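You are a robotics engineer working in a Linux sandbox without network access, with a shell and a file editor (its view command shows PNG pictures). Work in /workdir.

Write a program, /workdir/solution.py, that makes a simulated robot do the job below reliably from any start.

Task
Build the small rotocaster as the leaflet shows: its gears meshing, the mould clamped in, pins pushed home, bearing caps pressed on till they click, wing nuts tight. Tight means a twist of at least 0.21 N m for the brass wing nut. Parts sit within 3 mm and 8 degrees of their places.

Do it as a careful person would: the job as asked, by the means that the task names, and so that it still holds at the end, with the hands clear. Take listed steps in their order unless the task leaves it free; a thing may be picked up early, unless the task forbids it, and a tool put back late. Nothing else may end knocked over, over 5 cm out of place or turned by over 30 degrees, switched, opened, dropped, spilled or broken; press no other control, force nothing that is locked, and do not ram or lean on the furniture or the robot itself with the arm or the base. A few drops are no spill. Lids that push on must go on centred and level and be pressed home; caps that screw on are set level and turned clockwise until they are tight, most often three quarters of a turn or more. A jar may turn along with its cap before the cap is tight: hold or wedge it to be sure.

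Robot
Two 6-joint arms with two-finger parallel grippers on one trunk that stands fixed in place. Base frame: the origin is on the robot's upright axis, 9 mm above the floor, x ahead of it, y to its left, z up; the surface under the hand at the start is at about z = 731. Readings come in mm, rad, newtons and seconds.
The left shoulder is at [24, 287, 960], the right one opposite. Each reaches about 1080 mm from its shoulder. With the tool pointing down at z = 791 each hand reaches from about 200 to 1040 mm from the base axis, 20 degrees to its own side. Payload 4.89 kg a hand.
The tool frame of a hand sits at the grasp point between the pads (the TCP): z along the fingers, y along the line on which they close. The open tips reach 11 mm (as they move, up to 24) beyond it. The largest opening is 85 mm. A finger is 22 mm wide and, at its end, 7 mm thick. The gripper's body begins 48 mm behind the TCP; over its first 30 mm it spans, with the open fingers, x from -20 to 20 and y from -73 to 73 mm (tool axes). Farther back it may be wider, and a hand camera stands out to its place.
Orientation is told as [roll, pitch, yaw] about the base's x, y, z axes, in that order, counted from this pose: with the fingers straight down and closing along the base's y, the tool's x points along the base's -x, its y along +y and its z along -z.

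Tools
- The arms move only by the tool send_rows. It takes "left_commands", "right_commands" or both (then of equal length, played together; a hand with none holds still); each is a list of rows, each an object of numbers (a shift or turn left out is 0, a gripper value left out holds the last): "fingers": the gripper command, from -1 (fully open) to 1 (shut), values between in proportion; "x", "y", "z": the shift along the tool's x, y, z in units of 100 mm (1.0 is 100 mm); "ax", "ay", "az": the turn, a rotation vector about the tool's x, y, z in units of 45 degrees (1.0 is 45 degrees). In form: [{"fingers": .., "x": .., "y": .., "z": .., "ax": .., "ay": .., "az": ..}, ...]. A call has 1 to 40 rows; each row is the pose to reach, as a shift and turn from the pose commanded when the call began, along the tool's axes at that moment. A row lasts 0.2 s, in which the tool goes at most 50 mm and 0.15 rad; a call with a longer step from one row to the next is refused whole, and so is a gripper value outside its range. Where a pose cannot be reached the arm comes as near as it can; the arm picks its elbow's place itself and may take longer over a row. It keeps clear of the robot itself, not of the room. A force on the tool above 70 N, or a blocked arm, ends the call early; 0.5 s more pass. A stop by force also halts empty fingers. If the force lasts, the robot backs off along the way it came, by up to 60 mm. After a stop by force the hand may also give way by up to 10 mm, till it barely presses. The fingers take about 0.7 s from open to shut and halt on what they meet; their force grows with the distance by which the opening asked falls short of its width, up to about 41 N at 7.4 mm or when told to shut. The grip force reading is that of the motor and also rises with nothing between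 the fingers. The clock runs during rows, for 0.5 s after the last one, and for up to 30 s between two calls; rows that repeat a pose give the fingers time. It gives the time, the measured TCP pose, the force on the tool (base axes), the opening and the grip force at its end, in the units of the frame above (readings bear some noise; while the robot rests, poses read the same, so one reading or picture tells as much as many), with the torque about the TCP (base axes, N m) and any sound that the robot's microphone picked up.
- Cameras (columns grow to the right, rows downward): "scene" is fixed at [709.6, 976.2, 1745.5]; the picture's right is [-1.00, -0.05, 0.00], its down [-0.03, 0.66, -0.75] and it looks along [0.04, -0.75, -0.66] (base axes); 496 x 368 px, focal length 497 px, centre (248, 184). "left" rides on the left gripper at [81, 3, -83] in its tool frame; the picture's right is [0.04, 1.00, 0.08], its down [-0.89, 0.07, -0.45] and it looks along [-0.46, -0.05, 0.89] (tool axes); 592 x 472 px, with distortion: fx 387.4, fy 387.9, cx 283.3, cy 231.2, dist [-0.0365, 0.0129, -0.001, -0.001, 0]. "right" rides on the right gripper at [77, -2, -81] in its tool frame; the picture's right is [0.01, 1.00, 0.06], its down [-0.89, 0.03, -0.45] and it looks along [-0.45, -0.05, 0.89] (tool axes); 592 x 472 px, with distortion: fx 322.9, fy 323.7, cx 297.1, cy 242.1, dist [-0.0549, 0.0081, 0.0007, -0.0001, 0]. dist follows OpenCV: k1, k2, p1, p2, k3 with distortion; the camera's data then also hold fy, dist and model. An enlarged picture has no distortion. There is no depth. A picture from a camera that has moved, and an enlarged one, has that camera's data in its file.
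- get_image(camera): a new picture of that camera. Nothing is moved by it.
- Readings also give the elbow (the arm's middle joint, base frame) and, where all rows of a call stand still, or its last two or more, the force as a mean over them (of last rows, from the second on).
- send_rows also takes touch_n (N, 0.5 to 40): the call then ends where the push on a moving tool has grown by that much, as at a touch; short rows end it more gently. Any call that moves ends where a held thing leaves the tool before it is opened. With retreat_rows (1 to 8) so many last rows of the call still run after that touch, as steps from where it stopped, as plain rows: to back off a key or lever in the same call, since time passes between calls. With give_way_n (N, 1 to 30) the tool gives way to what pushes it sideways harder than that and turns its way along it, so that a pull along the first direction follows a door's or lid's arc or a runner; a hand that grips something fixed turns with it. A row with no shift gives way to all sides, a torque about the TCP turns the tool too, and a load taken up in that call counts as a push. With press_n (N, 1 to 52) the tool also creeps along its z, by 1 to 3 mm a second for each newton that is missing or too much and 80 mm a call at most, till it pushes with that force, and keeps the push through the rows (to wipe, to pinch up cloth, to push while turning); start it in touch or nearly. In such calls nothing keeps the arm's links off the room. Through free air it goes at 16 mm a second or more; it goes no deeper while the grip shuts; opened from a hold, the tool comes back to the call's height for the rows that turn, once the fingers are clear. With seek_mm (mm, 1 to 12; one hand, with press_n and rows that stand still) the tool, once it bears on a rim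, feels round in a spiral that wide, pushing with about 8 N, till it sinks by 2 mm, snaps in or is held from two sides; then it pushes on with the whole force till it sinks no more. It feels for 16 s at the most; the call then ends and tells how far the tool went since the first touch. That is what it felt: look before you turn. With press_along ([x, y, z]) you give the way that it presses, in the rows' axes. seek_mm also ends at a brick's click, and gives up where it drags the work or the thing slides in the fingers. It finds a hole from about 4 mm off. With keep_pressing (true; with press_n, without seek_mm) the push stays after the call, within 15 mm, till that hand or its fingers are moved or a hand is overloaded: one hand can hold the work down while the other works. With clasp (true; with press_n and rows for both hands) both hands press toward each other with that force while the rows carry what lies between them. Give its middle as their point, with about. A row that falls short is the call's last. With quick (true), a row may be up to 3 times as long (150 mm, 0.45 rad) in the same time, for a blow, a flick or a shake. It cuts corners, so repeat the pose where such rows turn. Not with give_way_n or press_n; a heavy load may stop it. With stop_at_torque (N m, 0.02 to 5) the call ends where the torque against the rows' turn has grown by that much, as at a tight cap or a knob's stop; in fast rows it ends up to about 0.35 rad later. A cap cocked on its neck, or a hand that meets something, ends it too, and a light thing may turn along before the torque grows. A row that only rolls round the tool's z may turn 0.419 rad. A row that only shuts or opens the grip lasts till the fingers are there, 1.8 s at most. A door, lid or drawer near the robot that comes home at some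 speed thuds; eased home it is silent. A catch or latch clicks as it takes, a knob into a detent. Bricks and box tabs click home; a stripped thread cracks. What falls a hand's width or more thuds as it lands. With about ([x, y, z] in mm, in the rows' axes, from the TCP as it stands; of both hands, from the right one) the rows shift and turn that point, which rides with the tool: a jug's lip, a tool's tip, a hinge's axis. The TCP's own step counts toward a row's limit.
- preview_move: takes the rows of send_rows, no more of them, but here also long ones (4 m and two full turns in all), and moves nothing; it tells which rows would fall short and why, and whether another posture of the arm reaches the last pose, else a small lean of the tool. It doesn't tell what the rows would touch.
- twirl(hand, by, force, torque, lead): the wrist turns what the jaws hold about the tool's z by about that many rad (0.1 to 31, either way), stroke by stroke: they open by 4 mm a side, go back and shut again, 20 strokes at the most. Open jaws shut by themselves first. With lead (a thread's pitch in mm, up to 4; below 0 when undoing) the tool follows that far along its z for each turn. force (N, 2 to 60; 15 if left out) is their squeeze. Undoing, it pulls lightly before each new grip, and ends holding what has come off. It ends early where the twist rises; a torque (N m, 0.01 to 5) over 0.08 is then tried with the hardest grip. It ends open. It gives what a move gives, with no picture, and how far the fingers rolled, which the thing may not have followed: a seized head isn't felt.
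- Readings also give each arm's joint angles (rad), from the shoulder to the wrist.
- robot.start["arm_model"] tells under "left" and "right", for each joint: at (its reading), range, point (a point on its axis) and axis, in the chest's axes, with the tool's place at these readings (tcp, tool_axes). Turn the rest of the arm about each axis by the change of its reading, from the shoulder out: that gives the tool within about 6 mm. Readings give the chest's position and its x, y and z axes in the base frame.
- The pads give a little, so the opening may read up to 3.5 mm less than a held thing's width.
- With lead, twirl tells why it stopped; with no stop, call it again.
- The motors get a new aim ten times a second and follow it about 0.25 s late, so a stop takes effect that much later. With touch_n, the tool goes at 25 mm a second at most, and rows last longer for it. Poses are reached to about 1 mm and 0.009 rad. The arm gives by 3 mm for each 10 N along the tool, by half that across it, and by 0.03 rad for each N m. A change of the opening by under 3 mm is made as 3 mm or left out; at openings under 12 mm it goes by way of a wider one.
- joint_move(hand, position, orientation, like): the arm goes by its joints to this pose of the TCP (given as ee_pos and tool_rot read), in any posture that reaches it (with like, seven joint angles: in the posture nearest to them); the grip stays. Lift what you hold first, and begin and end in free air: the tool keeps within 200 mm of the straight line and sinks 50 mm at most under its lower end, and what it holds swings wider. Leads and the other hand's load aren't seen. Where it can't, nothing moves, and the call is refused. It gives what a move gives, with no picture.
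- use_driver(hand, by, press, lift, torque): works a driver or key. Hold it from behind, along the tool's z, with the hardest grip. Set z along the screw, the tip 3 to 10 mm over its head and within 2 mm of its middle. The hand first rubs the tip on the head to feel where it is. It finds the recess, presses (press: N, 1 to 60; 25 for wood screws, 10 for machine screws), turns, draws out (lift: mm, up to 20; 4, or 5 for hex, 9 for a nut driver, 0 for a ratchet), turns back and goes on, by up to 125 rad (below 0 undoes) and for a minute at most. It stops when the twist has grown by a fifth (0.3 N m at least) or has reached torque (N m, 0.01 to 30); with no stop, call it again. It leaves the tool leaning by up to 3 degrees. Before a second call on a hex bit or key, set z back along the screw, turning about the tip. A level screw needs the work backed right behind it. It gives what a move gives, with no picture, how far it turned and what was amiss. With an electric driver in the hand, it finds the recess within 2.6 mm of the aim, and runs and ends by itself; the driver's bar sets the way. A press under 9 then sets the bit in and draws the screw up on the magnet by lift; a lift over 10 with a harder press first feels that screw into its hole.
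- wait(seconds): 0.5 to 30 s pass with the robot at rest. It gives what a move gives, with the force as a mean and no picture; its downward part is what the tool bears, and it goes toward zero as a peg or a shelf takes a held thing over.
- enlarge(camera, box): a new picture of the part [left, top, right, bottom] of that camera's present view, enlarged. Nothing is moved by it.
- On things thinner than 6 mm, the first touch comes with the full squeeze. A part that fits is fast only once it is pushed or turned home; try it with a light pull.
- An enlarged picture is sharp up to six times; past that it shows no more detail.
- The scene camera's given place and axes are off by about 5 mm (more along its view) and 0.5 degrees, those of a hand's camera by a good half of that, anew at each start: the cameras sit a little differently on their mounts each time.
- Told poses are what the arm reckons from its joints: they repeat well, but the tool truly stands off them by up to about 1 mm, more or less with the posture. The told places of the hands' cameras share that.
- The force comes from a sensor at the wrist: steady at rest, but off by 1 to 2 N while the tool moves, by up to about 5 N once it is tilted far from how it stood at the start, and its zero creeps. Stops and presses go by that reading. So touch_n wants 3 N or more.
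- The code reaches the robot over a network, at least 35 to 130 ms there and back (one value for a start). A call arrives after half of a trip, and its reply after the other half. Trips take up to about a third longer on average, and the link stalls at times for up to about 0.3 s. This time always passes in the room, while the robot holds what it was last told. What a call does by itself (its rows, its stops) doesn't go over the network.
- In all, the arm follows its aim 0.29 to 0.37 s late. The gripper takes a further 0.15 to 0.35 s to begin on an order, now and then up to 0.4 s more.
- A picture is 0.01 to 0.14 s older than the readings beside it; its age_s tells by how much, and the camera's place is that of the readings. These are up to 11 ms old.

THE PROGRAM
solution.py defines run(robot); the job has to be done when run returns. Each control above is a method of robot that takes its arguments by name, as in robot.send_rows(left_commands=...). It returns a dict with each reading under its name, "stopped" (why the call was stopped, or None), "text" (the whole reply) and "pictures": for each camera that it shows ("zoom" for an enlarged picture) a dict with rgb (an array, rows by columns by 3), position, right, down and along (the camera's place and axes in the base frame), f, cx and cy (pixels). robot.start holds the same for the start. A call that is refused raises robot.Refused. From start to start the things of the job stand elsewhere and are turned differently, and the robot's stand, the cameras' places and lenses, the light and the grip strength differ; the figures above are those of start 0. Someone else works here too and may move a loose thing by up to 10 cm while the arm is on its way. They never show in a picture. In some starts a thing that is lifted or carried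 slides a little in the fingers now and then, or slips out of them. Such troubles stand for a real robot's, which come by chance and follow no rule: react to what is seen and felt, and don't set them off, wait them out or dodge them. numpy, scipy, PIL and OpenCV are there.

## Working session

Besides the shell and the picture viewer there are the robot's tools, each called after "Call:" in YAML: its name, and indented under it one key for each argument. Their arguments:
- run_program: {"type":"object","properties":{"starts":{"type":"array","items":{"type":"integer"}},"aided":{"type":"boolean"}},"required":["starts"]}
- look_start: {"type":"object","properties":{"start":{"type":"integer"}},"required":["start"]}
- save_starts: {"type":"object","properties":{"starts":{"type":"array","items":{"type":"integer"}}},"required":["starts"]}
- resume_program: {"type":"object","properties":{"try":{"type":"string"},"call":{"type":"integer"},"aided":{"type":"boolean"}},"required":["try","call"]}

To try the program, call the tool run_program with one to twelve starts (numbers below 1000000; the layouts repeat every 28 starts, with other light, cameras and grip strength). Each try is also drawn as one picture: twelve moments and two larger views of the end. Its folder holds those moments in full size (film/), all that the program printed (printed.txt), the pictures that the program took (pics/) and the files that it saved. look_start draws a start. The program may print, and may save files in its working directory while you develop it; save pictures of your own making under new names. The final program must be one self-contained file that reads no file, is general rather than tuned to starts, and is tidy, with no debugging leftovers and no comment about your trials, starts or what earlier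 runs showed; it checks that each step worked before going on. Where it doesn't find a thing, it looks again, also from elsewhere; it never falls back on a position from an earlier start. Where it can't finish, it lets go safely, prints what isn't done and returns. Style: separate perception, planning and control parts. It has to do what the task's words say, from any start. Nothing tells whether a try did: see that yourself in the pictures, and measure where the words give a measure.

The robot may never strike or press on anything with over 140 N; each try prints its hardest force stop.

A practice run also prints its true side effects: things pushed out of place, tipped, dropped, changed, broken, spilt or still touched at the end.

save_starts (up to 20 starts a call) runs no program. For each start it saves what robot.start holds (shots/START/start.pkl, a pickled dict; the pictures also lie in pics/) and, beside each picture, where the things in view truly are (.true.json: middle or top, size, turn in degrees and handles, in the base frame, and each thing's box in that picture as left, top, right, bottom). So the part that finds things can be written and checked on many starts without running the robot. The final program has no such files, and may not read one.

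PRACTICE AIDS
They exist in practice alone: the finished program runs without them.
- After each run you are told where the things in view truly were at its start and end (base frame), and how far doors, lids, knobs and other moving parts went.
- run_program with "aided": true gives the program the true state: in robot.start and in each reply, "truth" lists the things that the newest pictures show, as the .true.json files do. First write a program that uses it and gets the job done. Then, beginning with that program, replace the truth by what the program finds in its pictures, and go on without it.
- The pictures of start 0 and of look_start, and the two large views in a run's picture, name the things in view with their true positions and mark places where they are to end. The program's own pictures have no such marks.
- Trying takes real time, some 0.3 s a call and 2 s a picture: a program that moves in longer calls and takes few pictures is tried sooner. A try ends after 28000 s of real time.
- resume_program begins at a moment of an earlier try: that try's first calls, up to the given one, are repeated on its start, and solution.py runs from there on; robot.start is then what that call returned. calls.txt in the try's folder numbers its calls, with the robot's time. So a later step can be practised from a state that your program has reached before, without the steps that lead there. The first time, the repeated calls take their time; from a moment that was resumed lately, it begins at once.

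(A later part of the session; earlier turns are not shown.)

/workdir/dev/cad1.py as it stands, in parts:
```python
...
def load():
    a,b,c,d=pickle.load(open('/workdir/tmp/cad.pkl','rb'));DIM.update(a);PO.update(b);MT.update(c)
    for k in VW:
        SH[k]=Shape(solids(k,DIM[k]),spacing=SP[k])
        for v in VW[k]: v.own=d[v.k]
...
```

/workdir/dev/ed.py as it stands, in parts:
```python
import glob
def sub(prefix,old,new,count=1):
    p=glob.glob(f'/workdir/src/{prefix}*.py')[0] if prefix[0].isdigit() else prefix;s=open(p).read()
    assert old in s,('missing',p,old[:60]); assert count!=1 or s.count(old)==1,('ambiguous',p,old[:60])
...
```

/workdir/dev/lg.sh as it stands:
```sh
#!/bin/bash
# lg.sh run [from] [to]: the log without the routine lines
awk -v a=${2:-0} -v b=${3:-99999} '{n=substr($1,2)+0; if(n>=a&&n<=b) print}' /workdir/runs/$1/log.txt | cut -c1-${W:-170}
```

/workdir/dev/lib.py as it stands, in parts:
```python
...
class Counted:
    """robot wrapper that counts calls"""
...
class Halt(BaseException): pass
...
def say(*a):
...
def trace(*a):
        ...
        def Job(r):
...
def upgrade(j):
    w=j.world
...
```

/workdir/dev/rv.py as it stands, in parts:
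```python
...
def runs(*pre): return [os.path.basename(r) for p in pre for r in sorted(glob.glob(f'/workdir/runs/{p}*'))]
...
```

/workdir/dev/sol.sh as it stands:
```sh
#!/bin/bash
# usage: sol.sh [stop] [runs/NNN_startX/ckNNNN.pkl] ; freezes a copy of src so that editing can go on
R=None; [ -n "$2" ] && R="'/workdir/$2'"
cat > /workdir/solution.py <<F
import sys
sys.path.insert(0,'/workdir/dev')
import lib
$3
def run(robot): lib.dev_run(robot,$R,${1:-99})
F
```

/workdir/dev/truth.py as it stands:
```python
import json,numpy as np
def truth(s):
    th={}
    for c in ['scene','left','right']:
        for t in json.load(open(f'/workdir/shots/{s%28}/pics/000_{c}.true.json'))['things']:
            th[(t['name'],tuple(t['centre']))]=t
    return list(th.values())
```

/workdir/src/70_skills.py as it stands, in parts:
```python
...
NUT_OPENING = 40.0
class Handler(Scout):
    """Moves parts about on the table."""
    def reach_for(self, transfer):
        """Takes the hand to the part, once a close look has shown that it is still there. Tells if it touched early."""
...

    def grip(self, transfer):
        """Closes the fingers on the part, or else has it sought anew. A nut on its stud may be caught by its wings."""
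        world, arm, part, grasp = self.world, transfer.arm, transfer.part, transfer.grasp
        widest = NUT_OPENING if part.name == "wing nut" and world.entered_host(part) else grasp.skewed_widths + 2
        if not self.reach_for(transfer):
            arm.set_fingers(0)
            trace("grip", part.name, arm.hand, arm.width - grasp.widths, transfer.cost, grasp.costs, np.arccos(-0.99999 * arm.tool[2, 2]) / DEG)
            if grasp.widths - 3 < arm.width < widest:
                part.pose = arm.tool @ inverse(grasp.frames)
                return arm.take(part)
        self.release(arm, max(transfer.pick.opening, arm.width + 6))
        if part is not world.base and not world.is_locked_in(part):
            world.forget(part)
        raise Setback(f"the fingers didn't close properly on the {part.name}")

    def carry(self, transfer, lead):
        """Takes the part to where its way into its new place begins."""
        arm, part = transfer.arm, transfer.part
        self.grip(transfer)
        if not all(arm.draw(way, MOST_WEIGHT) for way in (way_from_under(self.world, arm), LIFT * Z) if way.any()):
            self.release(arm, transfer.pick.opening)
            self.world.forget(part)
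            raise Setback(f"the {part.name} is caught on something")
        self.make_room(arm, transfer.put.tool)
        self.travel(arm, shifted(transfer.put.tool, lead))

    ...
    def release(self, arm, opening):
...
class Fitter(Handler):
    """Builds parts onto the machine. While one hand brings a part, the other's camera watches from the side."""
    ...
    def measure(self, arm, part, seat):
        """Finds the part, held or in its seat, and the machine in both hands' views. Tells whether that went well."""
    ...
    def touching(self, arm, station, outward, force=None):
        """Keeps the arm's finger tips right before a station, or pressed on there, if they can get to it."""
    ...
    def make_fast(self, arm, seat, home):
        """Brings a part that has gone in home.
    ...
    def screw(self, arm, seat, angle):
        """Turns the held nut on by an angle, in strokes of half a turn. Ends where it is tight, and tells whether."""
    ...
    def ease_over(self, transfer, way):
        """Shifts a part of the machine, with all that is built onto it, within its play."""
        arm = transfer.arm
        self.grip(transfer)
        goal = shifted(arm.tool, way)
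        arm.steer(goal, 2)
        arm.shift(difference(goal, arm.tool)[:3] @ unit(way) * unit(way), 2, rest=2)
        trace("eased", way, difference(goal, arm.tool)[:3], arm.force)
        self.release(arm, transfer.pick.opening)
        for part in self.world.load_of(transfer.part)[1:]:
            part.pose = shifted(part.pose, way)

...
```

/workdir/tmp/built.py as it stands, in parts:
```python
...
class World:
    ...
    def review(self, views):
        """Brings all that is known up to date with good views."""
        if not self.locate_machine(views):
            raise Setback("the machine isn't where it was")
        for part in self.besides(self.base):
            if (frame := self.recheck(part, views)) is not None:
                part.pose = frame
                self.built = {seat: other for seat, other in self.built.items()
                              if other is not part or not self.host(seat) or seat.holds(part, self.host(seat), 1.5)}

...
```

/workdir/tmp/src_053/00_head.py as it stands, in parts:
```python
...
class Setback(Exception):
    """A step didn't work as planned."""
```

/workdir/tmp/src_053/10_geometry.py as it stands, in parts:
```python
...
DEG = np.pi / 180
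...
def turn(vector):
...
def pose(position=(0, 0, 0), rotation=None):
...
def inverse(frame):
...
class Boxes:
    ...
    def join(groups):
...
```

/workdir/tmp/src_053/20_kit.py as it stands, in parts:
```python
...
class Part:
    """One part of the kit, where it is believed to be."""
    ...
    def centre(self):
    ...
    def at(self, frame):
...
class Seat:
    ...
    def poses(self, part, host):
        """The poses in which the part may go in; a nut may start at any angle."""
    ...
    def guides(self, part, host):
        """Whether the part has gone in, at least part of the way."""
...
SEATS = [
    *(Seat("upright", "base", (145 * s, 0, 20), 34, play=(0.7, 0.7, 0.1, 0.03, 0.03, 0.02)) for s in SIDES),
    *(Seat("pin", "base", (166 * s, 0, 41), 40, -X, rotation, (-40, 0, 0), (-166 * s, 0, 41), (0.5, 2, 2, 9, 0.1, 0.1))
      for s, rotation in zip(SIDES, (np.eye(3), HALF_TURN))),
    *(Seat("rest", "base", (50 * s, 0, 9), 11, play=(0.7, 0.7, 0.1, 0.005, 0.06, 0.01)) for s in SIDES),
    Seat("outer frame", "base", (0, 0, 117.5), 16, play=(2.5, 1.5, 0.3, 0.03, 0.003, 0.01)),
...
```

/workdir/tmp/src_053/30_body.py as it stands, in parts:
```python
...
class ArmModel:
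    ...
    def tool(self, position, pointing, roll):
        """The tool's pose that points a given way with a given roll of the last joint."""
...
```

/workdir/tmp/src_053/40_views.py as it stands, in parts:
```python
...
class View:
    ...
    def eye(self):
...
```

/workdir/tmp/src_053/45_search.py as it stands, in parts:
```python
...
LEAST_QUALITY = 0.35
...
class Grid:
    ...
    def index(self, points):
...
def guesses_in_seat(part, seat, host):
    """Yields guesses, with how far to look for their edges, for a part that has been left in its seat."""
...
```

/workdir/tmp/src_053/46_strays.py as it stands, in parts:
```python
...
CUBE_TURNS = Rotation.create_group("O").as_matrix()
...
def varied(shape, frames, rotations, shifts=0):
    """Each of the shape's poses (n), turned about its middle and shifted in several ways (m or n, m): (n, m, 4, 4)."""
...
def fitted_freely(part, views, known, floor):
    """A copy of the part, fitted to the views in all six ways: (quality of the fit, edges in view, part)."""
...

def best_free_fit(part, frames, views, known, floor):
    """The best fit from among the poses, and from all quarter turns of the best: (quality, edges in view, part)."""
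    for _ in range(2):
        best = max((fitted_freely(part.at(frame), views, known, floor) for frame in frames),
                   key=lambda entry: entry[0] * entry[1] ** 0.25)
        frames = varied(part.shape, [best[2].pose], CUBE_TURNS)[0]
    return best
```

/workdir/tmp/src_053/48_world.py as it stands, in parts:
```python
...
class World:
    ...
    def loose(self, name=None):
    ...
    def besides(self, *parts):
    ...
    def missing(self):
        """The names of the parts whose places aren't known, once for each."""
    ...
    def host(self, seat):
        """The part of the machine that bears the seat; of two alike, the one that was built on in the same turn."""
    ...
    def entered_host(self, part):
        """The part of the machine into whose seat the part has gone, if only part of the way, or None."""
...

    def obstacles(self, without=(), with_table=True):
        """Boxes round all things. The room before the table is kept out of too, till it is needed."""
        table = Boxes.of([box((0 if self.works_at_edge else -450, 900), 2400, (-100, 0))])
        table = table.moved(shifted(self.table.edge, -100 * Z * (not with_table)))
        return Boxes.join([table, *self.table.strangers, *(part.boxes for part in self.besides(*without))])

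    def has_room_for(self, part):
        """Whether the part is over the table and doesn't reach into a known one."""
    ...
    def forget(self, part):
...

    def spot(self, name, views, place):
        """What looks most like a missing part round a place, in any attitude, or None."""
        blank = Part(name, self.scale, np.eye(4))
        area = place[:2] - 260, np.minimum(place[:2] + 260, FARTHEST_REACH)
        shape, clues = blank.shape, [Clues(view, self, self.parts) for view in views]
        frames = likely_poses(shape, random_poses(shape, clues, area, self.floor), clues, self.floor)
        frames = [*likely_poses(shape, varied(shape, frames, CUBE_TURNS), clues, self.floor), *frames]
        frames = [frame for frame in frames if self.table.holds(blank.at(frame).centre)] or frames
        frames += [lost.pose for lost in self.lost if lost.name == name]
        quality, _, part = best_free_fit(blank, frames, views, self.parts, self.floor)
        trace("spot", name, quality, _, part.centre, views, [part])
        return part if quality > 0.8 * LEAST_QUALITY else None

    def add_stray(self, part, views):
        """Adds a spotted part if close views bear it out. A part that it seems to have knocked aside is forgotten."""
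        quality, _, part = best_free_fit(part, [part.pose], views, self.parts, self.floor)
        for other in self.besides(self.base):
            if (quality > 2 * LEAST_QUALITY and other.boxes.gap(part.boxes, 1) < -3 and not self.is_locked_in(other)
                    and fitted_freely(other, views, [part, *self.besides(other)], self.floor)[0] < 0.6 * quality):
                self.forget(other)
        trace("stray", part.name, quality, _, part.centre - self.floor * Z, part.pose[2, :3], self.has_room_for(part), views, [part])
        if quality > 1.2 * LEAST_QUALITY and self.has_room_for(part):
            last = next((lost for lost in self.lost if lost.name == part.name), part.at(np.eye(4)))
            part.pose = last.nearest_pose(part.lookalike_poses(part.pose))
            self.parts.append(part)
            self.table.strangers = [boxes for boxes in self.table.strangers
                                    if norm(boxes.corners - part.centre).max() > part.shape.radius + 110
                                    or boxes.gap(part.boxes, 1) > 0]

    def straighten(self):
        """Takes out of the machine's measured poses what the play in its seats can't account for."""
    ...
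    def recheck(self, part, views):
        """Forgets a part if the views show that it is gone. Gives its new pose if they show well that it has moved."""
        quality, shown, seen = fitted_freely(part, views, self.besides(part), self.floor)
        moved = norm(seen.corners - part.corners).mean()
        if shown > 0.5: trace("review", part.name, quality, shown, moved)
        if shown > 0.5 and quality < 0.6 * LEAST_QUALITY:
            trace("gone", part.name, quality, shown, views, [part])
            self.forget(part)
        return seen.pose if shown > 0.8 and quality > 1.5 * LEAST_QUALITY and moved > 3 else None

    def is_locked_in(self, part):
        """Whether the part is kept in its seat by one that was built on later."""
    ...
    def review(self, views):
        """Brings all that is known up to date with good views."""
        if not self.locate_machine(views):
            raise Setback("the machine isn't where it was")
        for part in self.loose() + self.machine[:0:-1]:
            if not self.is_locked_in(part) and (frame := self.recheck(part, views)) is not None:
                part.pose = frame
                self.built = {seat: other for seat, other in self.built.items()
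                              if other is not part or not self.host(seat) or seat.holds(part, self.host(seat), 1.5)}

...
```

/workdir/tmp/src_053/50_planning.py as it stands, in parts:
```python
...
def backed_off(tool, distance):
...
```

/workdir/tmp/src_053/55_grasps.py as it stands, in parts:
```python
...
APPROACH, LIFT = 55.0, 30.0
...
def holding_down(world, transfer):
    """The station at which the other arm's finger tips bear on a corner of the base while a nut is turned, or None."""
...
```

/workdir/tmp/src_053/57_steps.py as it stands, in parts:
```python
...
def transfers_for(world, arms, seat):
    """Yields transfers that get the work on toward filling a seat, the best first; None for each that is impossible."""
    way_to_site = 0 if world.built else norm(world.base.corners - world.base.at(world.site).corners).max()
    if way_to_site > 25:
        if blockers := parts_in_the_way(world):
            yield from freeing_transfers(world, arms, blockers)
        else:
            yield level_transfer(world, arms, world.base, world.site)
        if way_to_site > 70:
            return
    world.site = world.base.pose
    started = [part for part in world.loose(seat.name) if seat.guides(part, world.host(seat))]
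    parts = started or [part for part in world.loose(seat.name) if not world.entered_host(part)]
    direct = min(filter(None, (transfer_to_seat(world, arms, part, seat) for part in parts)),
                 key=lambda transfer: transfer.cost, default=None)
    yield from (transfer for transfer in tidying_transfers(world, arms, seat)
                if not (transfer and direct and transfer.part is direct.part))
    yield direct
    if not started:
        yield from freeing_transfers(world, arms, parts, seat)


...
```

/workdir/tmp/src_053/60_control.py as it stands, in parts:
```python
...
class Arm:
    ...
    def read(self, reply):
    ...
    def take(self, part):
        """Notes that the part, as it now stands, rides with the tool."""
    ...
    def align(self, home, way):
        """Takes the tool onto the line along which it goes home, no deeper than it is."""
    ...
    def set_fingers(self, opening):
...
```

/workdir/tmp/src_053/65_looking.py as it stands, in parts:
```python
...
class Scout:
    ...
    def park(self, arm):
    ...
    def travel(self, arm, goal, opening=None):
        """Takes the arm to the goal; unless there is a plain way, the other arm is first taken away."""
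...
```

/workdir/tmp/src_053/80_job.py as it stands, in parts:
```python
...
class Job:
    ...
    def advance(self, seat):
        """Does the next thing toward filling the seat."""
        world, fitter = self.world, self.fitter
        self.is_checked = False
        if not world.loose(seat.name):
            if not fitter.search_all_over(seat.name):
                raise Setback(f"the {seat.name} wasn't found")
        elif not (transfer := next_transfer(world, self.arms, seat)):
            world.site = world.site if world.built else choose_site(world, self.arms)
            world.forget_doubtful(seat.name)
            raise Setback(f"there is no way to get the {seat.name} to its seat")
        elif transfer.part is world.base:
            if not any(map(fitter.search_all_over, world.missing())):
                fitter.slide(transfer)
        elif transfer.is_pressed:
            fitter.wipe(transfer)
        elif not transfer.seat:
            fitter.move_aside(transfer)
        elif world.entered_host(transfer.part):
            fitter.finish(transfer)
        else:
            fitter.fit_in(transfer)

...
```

```bash
cd /workdir/dev; grep -n "best_free_fit" ../src/*.py; cat > /tmp/e1.py <<'E'
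from ed import *
import re
s=open('/workdir/src/46_strays.py').read()
i=s.index('\n\ndef best_free_fit');open('/workdir/src/46_strays.py','w').write(s[:i])
sub("48",'''    def obstacles(self, without=(), with_table=True):''','''    def is_threaded_on(self, part):
        return part.name == "wing nut" and bool(self.entered_host(part))

    def obstacles(self, without=(), with_table=True):''')
sub("48",'''    def spot(self, name, views, place):''','''    def best_free_fit(self, part, frames, views):
        """The best fit from among the poses, and from all quarter turns of the best: (quality, part).

        A nut on its stud mirrors the wood under it, so less is asked of its looks.
        """
        for _ in range(2):
            fits = []
            for frame in frames:
                quality, shown, seen = fitted_freely(part.at(frame), views, self.parts, self.floor)
                quality *= 1.8 if self.is_threaded_on(seen) else 1
                is_credible = quality > 2 * LEAST_QUALITY or self.has_room_for(seen)
                fits.append((quality * shown ** 0.25 * (1 if is_credible else 0.6), quality, seen))
            _, quality, seen = max(fits, key=lambda entry: entry[0])
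            frames = varied(part.shape, [seen.pose], CUBE_TURNS)[0]
        return quality, seen

    def spot(self, name, views, place):''')
sub("48",'''        quality, _, part = best_free_fit(blank, frames, views, self.parts, self.floor)
        trace("spot", name, quality, _, part.centre''','''        frames += [frame for seat in SEATS if seat.name == name and seat not in self.built and self.host(seat)
                   for frame in seat.poses(blank, self.host(seat))]
        quality, part = self.best_free_fit(blank, frames, views)
        trace("spot", name, quality, part.centre''')
sub("48",'''        quality, _, part = best_free_fit(part, [part.pose], views, self.parts, self.floor)''','''        quality, part = self.best_free_fit(part, [part.pose], views)''')
sub("48",'''trace("stray", part.name, quality, _, ''','''trace("stray", part.name, quality, ''')
sub("48",'''        quality, shown, seen = fitted_freely(part, views, self.besides(part), self.floor)
        moved''','''        if self.is_threaded_on(part) or self.is_locked_in(part):
            return None
        quality, shown, seen = fitted_freely(part, views, self.besides(part), self.floor)
        moved''')
sub("48",'''            if not self.is_locked_in(part) and (frame := self.recheck(part, views)) is not None:''','''            if (frame := self.recheck(part, views)) is not None:''')
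s=open('/workdir/src/70_skills.py').read()
i=s.index('    def grip(self, transfer):');j=s.index('    def carry(self')
s=s[:i]+'''    def try_grip(self, transfer):
        """Closes the fingers on the part, and tells whether that went well. One that they miss is sought anew.

        A nut on its stud may be caught by its wings.
        """
        world, arm, part, grasp = self.world, transfer.arm, transfer.part, transfer.grasp
        least, most = grasp.widths - 3, NUT_OPENING if world.is_threaded_on(part) else grasp.skewed_widths + 2
        if not self.reach_for(transfer):
            arm.set_fingers(0)
            trace("grip", part.name, arm.hand, arm.width - grasp.widths, transfer.cost, grasp.costs, np.arccos(-0.99999 * arm.tool[2, 2]) / DEG)
            if least < arm.width < most:
                part.pose = arm.tool @ inverse(grasp.frames)
                arm.take(part)
                return True
        is_missed = arm.width <= least
        self.release(arm, max(transfer.pick.opening, arm.width + 6))
        if is_missed and part is not world.base and not world.is_locked_in(part):
            world.forget(part)
            raise Setback(f"the fingers missed the {part.name}")
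        return False

    def grip(self, transfer):
        if not self.try_grip(transfer):
            if transfer.part in self.world.loose():
                self.world.forget(transfer.part)
            raise Setback(f"the fingers didn't close properly on the {transfer.part.name}")

'''+s[j:]
open('/workdir/src/70_skills.py','w').write(s)
sub("70",'''            self.grip(transfer)
            home = self.home(arm, seat)
            if seat.name != "wing nut" and not seat.backing:
                arm.align(home, -Z)
            self.make_fast(arm, seat, home)
            self.release(arm, transfer.pick.opening)
''','''            if self.try_grip(transfer):
                home = self.home(arm, seat)
                if seat.name != "wing nut" and not seat.backing:
                    arm.align(home, -Z)
                self.make_fast(arm, seat, home)
                self.release(arm, transfer.pick.opening)
''')
sub("70",'''        arm = transfer.arm
        self.park(arm.other)
        self.travel(arm, backed_off(transfer.pick.tool, APPROACH), transfer.pick.opening)
        with self.touching(arm.other, holding_down(self.world, transfer), Z, 10):
            self.grip(transfer)
            is_tight = self.screw(arm, transfer.seat, 40)
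            self.release(arm, NUT_OPENING)
''','''        arm, is_tight = transfer.arm, False
        self.park(arm.other)
        self.travel(arm, backed_off(transfer.pick.tool, APPROACH), transfer.pick.opening)
        with self.touching(arm.other, holding_down(self.world, transfer), Z, 10):
            if self.try_grip(transfer):
                is_tight = self.screw(arm, transfer.seat, 40)
                self.release(arm, NUT_OPENING)
''')
E
PYTHONPATH=. python3 /tmp/e1.py; export OMP_NUM_THREADS=1 OPENBLAS_NUM_THREADS=1; cat > t7.py <<'E'
from rv import *
lib.Counted.quiet=True
for n in map(int,sys.argv[1:]):
    w,name,place,views=pickle.load(open(f'/workdir/runs/056_start209/d{n:04d}.pkl','rb'))
    t0=time.time();w.review(views);p=w.spot(name,views,place)
    print(n,w.missing(),p and (p.centre.round(),p.pose[2,:3].round(2),w.is_threaded_on(p)),round(time.time()-t0),flush=True)
E
cat > t8.py <<'E'
# what an empty stud scores, and a stud with its nut, in the close views of the measurements
from rv import *
lib.Counted.quiet=True
class J: pass
for run in ['055_start209']+runs('036_start11'):
  out=[]
  for f in sorted(glob.glob(f'/workdir/runs/{run}/d*.pkl'))[-24:]:
    try: d=pickle.load(open(f,'rb'))
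    except Exception as e: continue
    if len(d)!=5 or not isinstance(d[2],int) or d[1].name not in('clamp bar','wing nut'): continue
    w,part,k,own,other=d;j=J();j.world=w;upgrade(j);seat=SEATS[k]
    w.measure(part,guesses_in_seat(part,seat,w.host(seat)),own,other)
    if part.name=='wing nut': w.parts.remove(part);seats=[seat]
    else: seats=[s for s in SEATS if s.name=='wing nut']
    for s in seats:
        b=Part('wing nut',w.scale,np.eye(4));q,p=w.best_free_fit(b,s.poses(b,w.host(s)),[own,other])
        out.append(f"{'NUT' if part.name=='wing nut' else 'none'} {q:.2f} {'T' if w.is_threaded_on(p) else '-'}{'R' if w.has_room_for(p) else '-'}")
  print(run,' | '.join(out),flush=True)
E
(python3 t7.py 748 761 788 883 896 990 1005 1017 1081 > /tmp/t7.out 2>&1 &); timeout 560 python3 t8.py; cat /tmp/t7.out
```

```text
../src/46_strays.py:138:def best_free_fit(part, frames, views, known, floor):
../src/48_world.py:104:        quality, _, part = best_free_fit(blank, frames, views, self.parts, self.floor)
../src/48_world.py:110:        quality, _, part = best_free_fit(part, [part.pose], views, self.parts, self.floor)
055_start209 none 0.27 TR | none 0.11 TR | NUT 0.46 TR | NUT 0.78 TR | NUT 0.38 TR | NUT 0.52 TR | NUT 1.00 TR | NUT 0.78 TR
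036_start114 none 0.38 TR | none 0.07 TR | NUT 0.71 TR | NUT 0.84 TR | NUT 1.11 TR | NUT 1.27 TR
036_start115 none 0.25 TR | none 0.22 TR | NUT 0.59 TR | NUT 1.20 TR | NUT 1.07 TR | NUT 0.87 TR
036_start116 none 0.13 -R | none 0.09 -R | NUT 1.27 TR | NUT 1.42 TR | NUT 1.31 TR | NUT 1.03 TR
036_start117 none 0.04 -R | none 0.05 TR | NUT 1.29 TR | NUT 1.28 TR | NUT 0.85 TR | NUT 1.12 TR | NUT 1.16 TR
036_start118 none 0.22 TR | none 0.10 TR | NUT 1.00 TR | NUT 1.23 TR | NUT 0.66 TR | NUT 1.33 TR
036_start119 none 0.22 TR | none 0.08 -R | NUT 1.38 TR | NUT 0.88 TR | NUT 1.43 TR | NUT 1.01 TR
748 ['wing nut'] (array([721., -63., 926.]), array([-0.01, -0.02,  1.  ]), True) 16
761 ['wing nut'] (array([721., -63., 927.]), array([-0.01,  0.06,  1.  ]), True) 7
788 ['wing nut'] (array([720., -64., 931.]), array([ 0.02, -0.03,  1.  ]), True) 5
883 ['wing nut'] (array([721., -63., 926.]), array([-0.05,  0.01,  1.  ]), True) 7
896 ['wing nut'] (array([721., -63., 926.]), array([-0.02,  0.04,  1.  ]), True) 7
990 ['wing nut'] (array([1158.,  293.,  775.]), array([ 0.99, -0.12,  0.1 ]), False) 5
1005 ['wing nut', 'wing nut'] (array([721., -63., 926.]), array([0.03, 0.02, 1.  ]), True) 7
1017 ['wing nut', 'wing nut'] (array([721., -63., 926.]), array([0.  , 0.09, 1.  ]), True) 7
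1081 ['wing nut', 'wing nut'] (array([721., -63., 927.]), array([ 0.01, -0.11,  0.99]), True) 6
```

```bash
cd /workdir/dev; cat > /tmp/e1.py <<'E'
from ed import *
sub("48",'''    def is_threaded_on(self, part):''','''    def parts_for(self, seat):
        """The loose parts that may fill the seat: one that is on its way in, or else those that are in no seat."""
        started = [part for part in self.loose(seat.name) if seat.guides(part, self.host(seat))]
        return started or [part for part in self.loose(seat.name) if not self.entered_host(part)]

    def is_threaded_on(self, part):''')
sub("57",'''    started = [part for part in world.loose(seat.name) if seat.guides(part, world.host(seat))]
    parts = started or [part for part in world.loose(seat.name) if not world.entered_host(part)]
''','''    parts = world.parts_for(seat)
''')
sub("57",'''    if not started:
''','''    if not any(map(world.entered_host, parts)):
''')
sub("80",'''        if not world.loose(seat.name):
''','''        if not world.parts_for(seat):
''')
E
PYTHONPATH=. python3 /tmp/e1.py
cat > inj.py <<'E'
"""spoils what is known of the nuts before they are tightened; ends each tightening at once"""
import lib, numpy as np
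errs=[('turn',-50),('touch',0),('forget',0),('turn',0)]
old=lib.Job.tighten
def tighten(self,seat):
    if not errs: raise lib.Halt
    kind,a=errs.pop(0);nut=self.world.built[seat]
    lib.say('INJECT',kind,a)
    if kind=='turn': nut.pose=nut.pose@lib.pose(rotation=lib.turn(a*lib.DEG*lib.Z));self.world.straighten()
    elif kind=='forget':
        for s in lib.SEATS[-3:-1]: self.world.forget(self.world.built[s])
        raise lib.Setback('injected loss')
    else:
        old_reach=lib.Handler.reach_for
        def once(s,t):
            lib.Handler.reach_for=old_reach;old_reach(s,t);return True
        lib.Handler.reach_for=once
    old_screw=lib.Fitter.screw
    lib.Fitter.screw=lambda s,arm,seat,angle: old_screw(s,arm,seat,1.0)
    try: old(self,seat)
    finally: lib.Fitter.screw=old_screw
lib.Job.tighten=tighten
def hook(k,a):
    if lib.Counted.n>900: raise lib.Halt
lib.Counted.hook=hook
E
cat > t9.py <<'E'
from rv import *
lib.Counted.quiet=True
class J: pass
for run in runs('033','036','037','026'):
  for f in sorted(glob.glob(f'/workdir/runs/{run}/d*.pkl')):
    try: d=pickle.load(open(f,'rb'))
    except Exception as e: continue
    if len(d)!=4: continue
    w,name,place,views=d;j=J();j.world=w;upgrade(j)
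    try:
        w.review(views);p=w.spot(name,views,place)
        print(run,f[-8:-4],name,p and (p.centre.round().tolist(),np.abs(p.pose[2,:3]).round(1).tolist()),flush=True)
    except Exception as e: print(run,f[-8:-4],name,'EXC',repr(e)[:80],flush=True)
E
export OMP_NUM_THREADS=1 OPENBLAS_NUM_THREADS=1; rm -rf ../tmp/src_058; cp -r ../src ../tmp/src_058
(SRC=/workdir/tmp/src_058 timeout 700 python3 t9.py > /tmp/new.out 2>&1; SRC=/workdir/tmp/src_053 timeout 700 python3 t9.py > /tmp/old.out 2>&1) > /dev/null 2>&1 &
cd ..; dev/sol.sh 99 runs/055_start209/ck0695.pkl "import inj"
```

```text
(no output)
```

Call:
resume_program:
  try: "055_start209"
  call: 695

```text
start 209: the program ran to its end; ended at 1545 s after 123 calls; force stops 0; side effects: none; picture: runs/058_start209/film.png
truly, at the start (base frame, mm): caster base middle [869.0, -34.0, 774.0], turned -95.0 degrees; caster upright middle [979.0, -493.0, 808.0], turned 10.0 degrees; locking pin middle [648.0, 123.0, 757.0], turned -87.0 degrees; loading rest middle [749.0, -443.0, 800.0], turned -16.0 degrees; caster upright middle [918.0, -264.0, 808.0], turned 154.0 degrees; locking pin middle [705.0, 120.0, 757.0], turned 20.0 degrees; loading rest middle [843.0, -421.0, 800.0], turned 11.0 degrees; outer frame middle [794.0, 283.0, 765.0], turned -7.0 degrees; inner frame middle [632.0, -339.0, 782.0], turned -11.0 degrees; trial mould middle [1092.0, -329.0, 770.0], turned 10.0 degrees; clamp bar middle [628.0, -113.0, 755.0], turned -57.0 degrees; caster crank middle [840.0, 426.0, 759.0], turned 19.0 degrees; long bearing cap middle [722.0, -137.0, 756.0], turned -107.0 degrees; long bearing cap middle [666.0, 41.0, 756.0], turned 21.0 degrees; short bearing cap middle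 [732.0, -75.0, 756.0], turned 143.0 degrees; short bearing cap middle [739.0, 0.0, 756.0], turned 95.0 degrees
truly, at the end (base frame, mm): caster base middle [764.0, -76.0, 774.0], turned -106.0 degrees; caster upright middle [728.0, -206.0, 826.0], turned 74.0 degrees; locking pin middle [805.0, 68.0, 786.0], turned -9.0 degrees; loading rest middle [751.0, -121.0, 808.0], turned -106.0 degrees; caster upright middle [801.0, 54.0, 826.0], turned -106.0 degrees; locking pin middle [724.0, -219.0, 786.0], turned -8.0 degrees; loading rest middle [777.0, -31.0, 808.0], turned 74.0 degrees; outer frame middle [756.0, -65.0, 875.0], turned 74.0 degrees; inner frame middle [752.0, -73.0, 892.0], turned 75.0 degrees; trial mould middle [765.0, -74.0, 886.0], turned 75.0 degrees; clamp bar middle [764.0, -77.0, 913.0], turned -105.0 degrees; caster crank middle [840.0, 426.0, 759.0], turned 19.0 degrees; long bearing cap middle [728.0, -206.0, 884.0], turned -106.0 degrees; long bearing cap middle [801.0, 54.0, 884.0], turned -106.0 degrees; short bearing cap middle [829.0, -95.0, 889.0], turned -105.0 degrees; short bearing cap middle [699.0, -58.0, 889.0], turned 74.0 degrees
Once more: a wing nut didn't get tight.
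Once more: a wing nut didn't get tight.
Once more: injected loss.
Once more: a wing nut didn't get tight.
calls 818 t 1542 real 1123 setbacks 4
```

```bash
cd /workdir; cp tmp/solution_053.py solution.py; R=$(ls runs | tail -1); echo $R; W=150 dev/lg.sh $R | grep -v "review\|machine\|seek\|touch[ie]"; wc -l /tmp/new.out /tmp/old.out; diff /tmp/old.out /tmp/new.out | grep "^[<>]" | sort -k2,3 | head -50
```

```text
058_start209
[695] == built 16 t 0 real 874
[697] INJECT turn -50
[707] grip wing nut right -0.99 1.72 1.5 0.3
[717] measure! 77 w95 o88 i90 s92 m68 c91 w92
[717] seated wing nut [-0.45 -0.29  0.54] [ 0.57  0.47 49.61]
[717] SETBACK a wing nut didn't get tight
[717] == built 16 t 1344 real 941
[719] INJECT touch 0
[734] measure 90 w95 o92 i93 s94 m93 c91
[734] seated wing nut [-0.15 -0.52  0.6 ] [-0.35  0.33 49.8 ]
[734] SETBACK a wing nut didn't get tight
[734] == built 16 t 1382 real 981
[736] INJECT forget 0
[736] SETBACK injected loss
[736] == built 14 t 1382 real 982 wing nut wing nut
[745] spot wing nut 0.67 [722.24 -64.82 926.73]
[751] stray wing nut 0.95 [722.19 -64.7  177.48] [-0.01  0.02  1.  ] True
[757] spot wing nut 0.64 [806.72 -88.47 927.1 ]
[763] stray wing nut 0.99 [806.78 -88.2  177.98] [ 0.   -0.02  1.  ] True
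[769] grip wing nut right -0.69 0.49 1.5 0.66
[778] measure 75 w93 o91 i87 s95 m84 c92
[778] seated wing nut [-0.14 -0.35  0.77] [-0.07 -0.45  2.85]
[778] == built 15 t 1474 real 1053
[780] no route left 18.0 -67.04 [ 720.65  -65.64 1001.23]
[787] grip wing nut left -0.69 2.11 1.83 1.24
[794] measure 87 w95 o91 i93 s94 m92 c92
[794] seated wing nut [ 0.01 -0.25  0.72] [-0.42  0.3  49.65]
[794] == built 16 t 1501 real 1070
[796] INJECT turn 0
[806] grip wing nut left -0.69 1.77 1.5 0.84
[816] measure 83 w89 o88 i93 s94 m84 c89
[816] seated wing nut [-0.01 -0.14  0.51] [-0.33  0.2  -7.95]
[816] SETBACK a wing nut didn't get tight
[816] == built 16 t 1542 real 1121
  12 /tmp/new.out
  12 /tmp/old.out
  24 total
```

```bash
cd /workdir; python3 dev/build.py | grep -v "unused name"; python3 -c "import ast;ast.parse(open('solution.py').read())"; python3 -m pyflakes solution.py 2>/dev/null | head; grep -n "trace(\|open(\|pickle\|Counted" solution.py; cp solution.py tmp/solution_059.py; cp -r src tmp/src_059
```

```text
unused __getitem__
3223 lines
1783:        np.log(np.trace(np.linalg.inv(edge_information(part, eye, focus, spread, screens) + information)))
```

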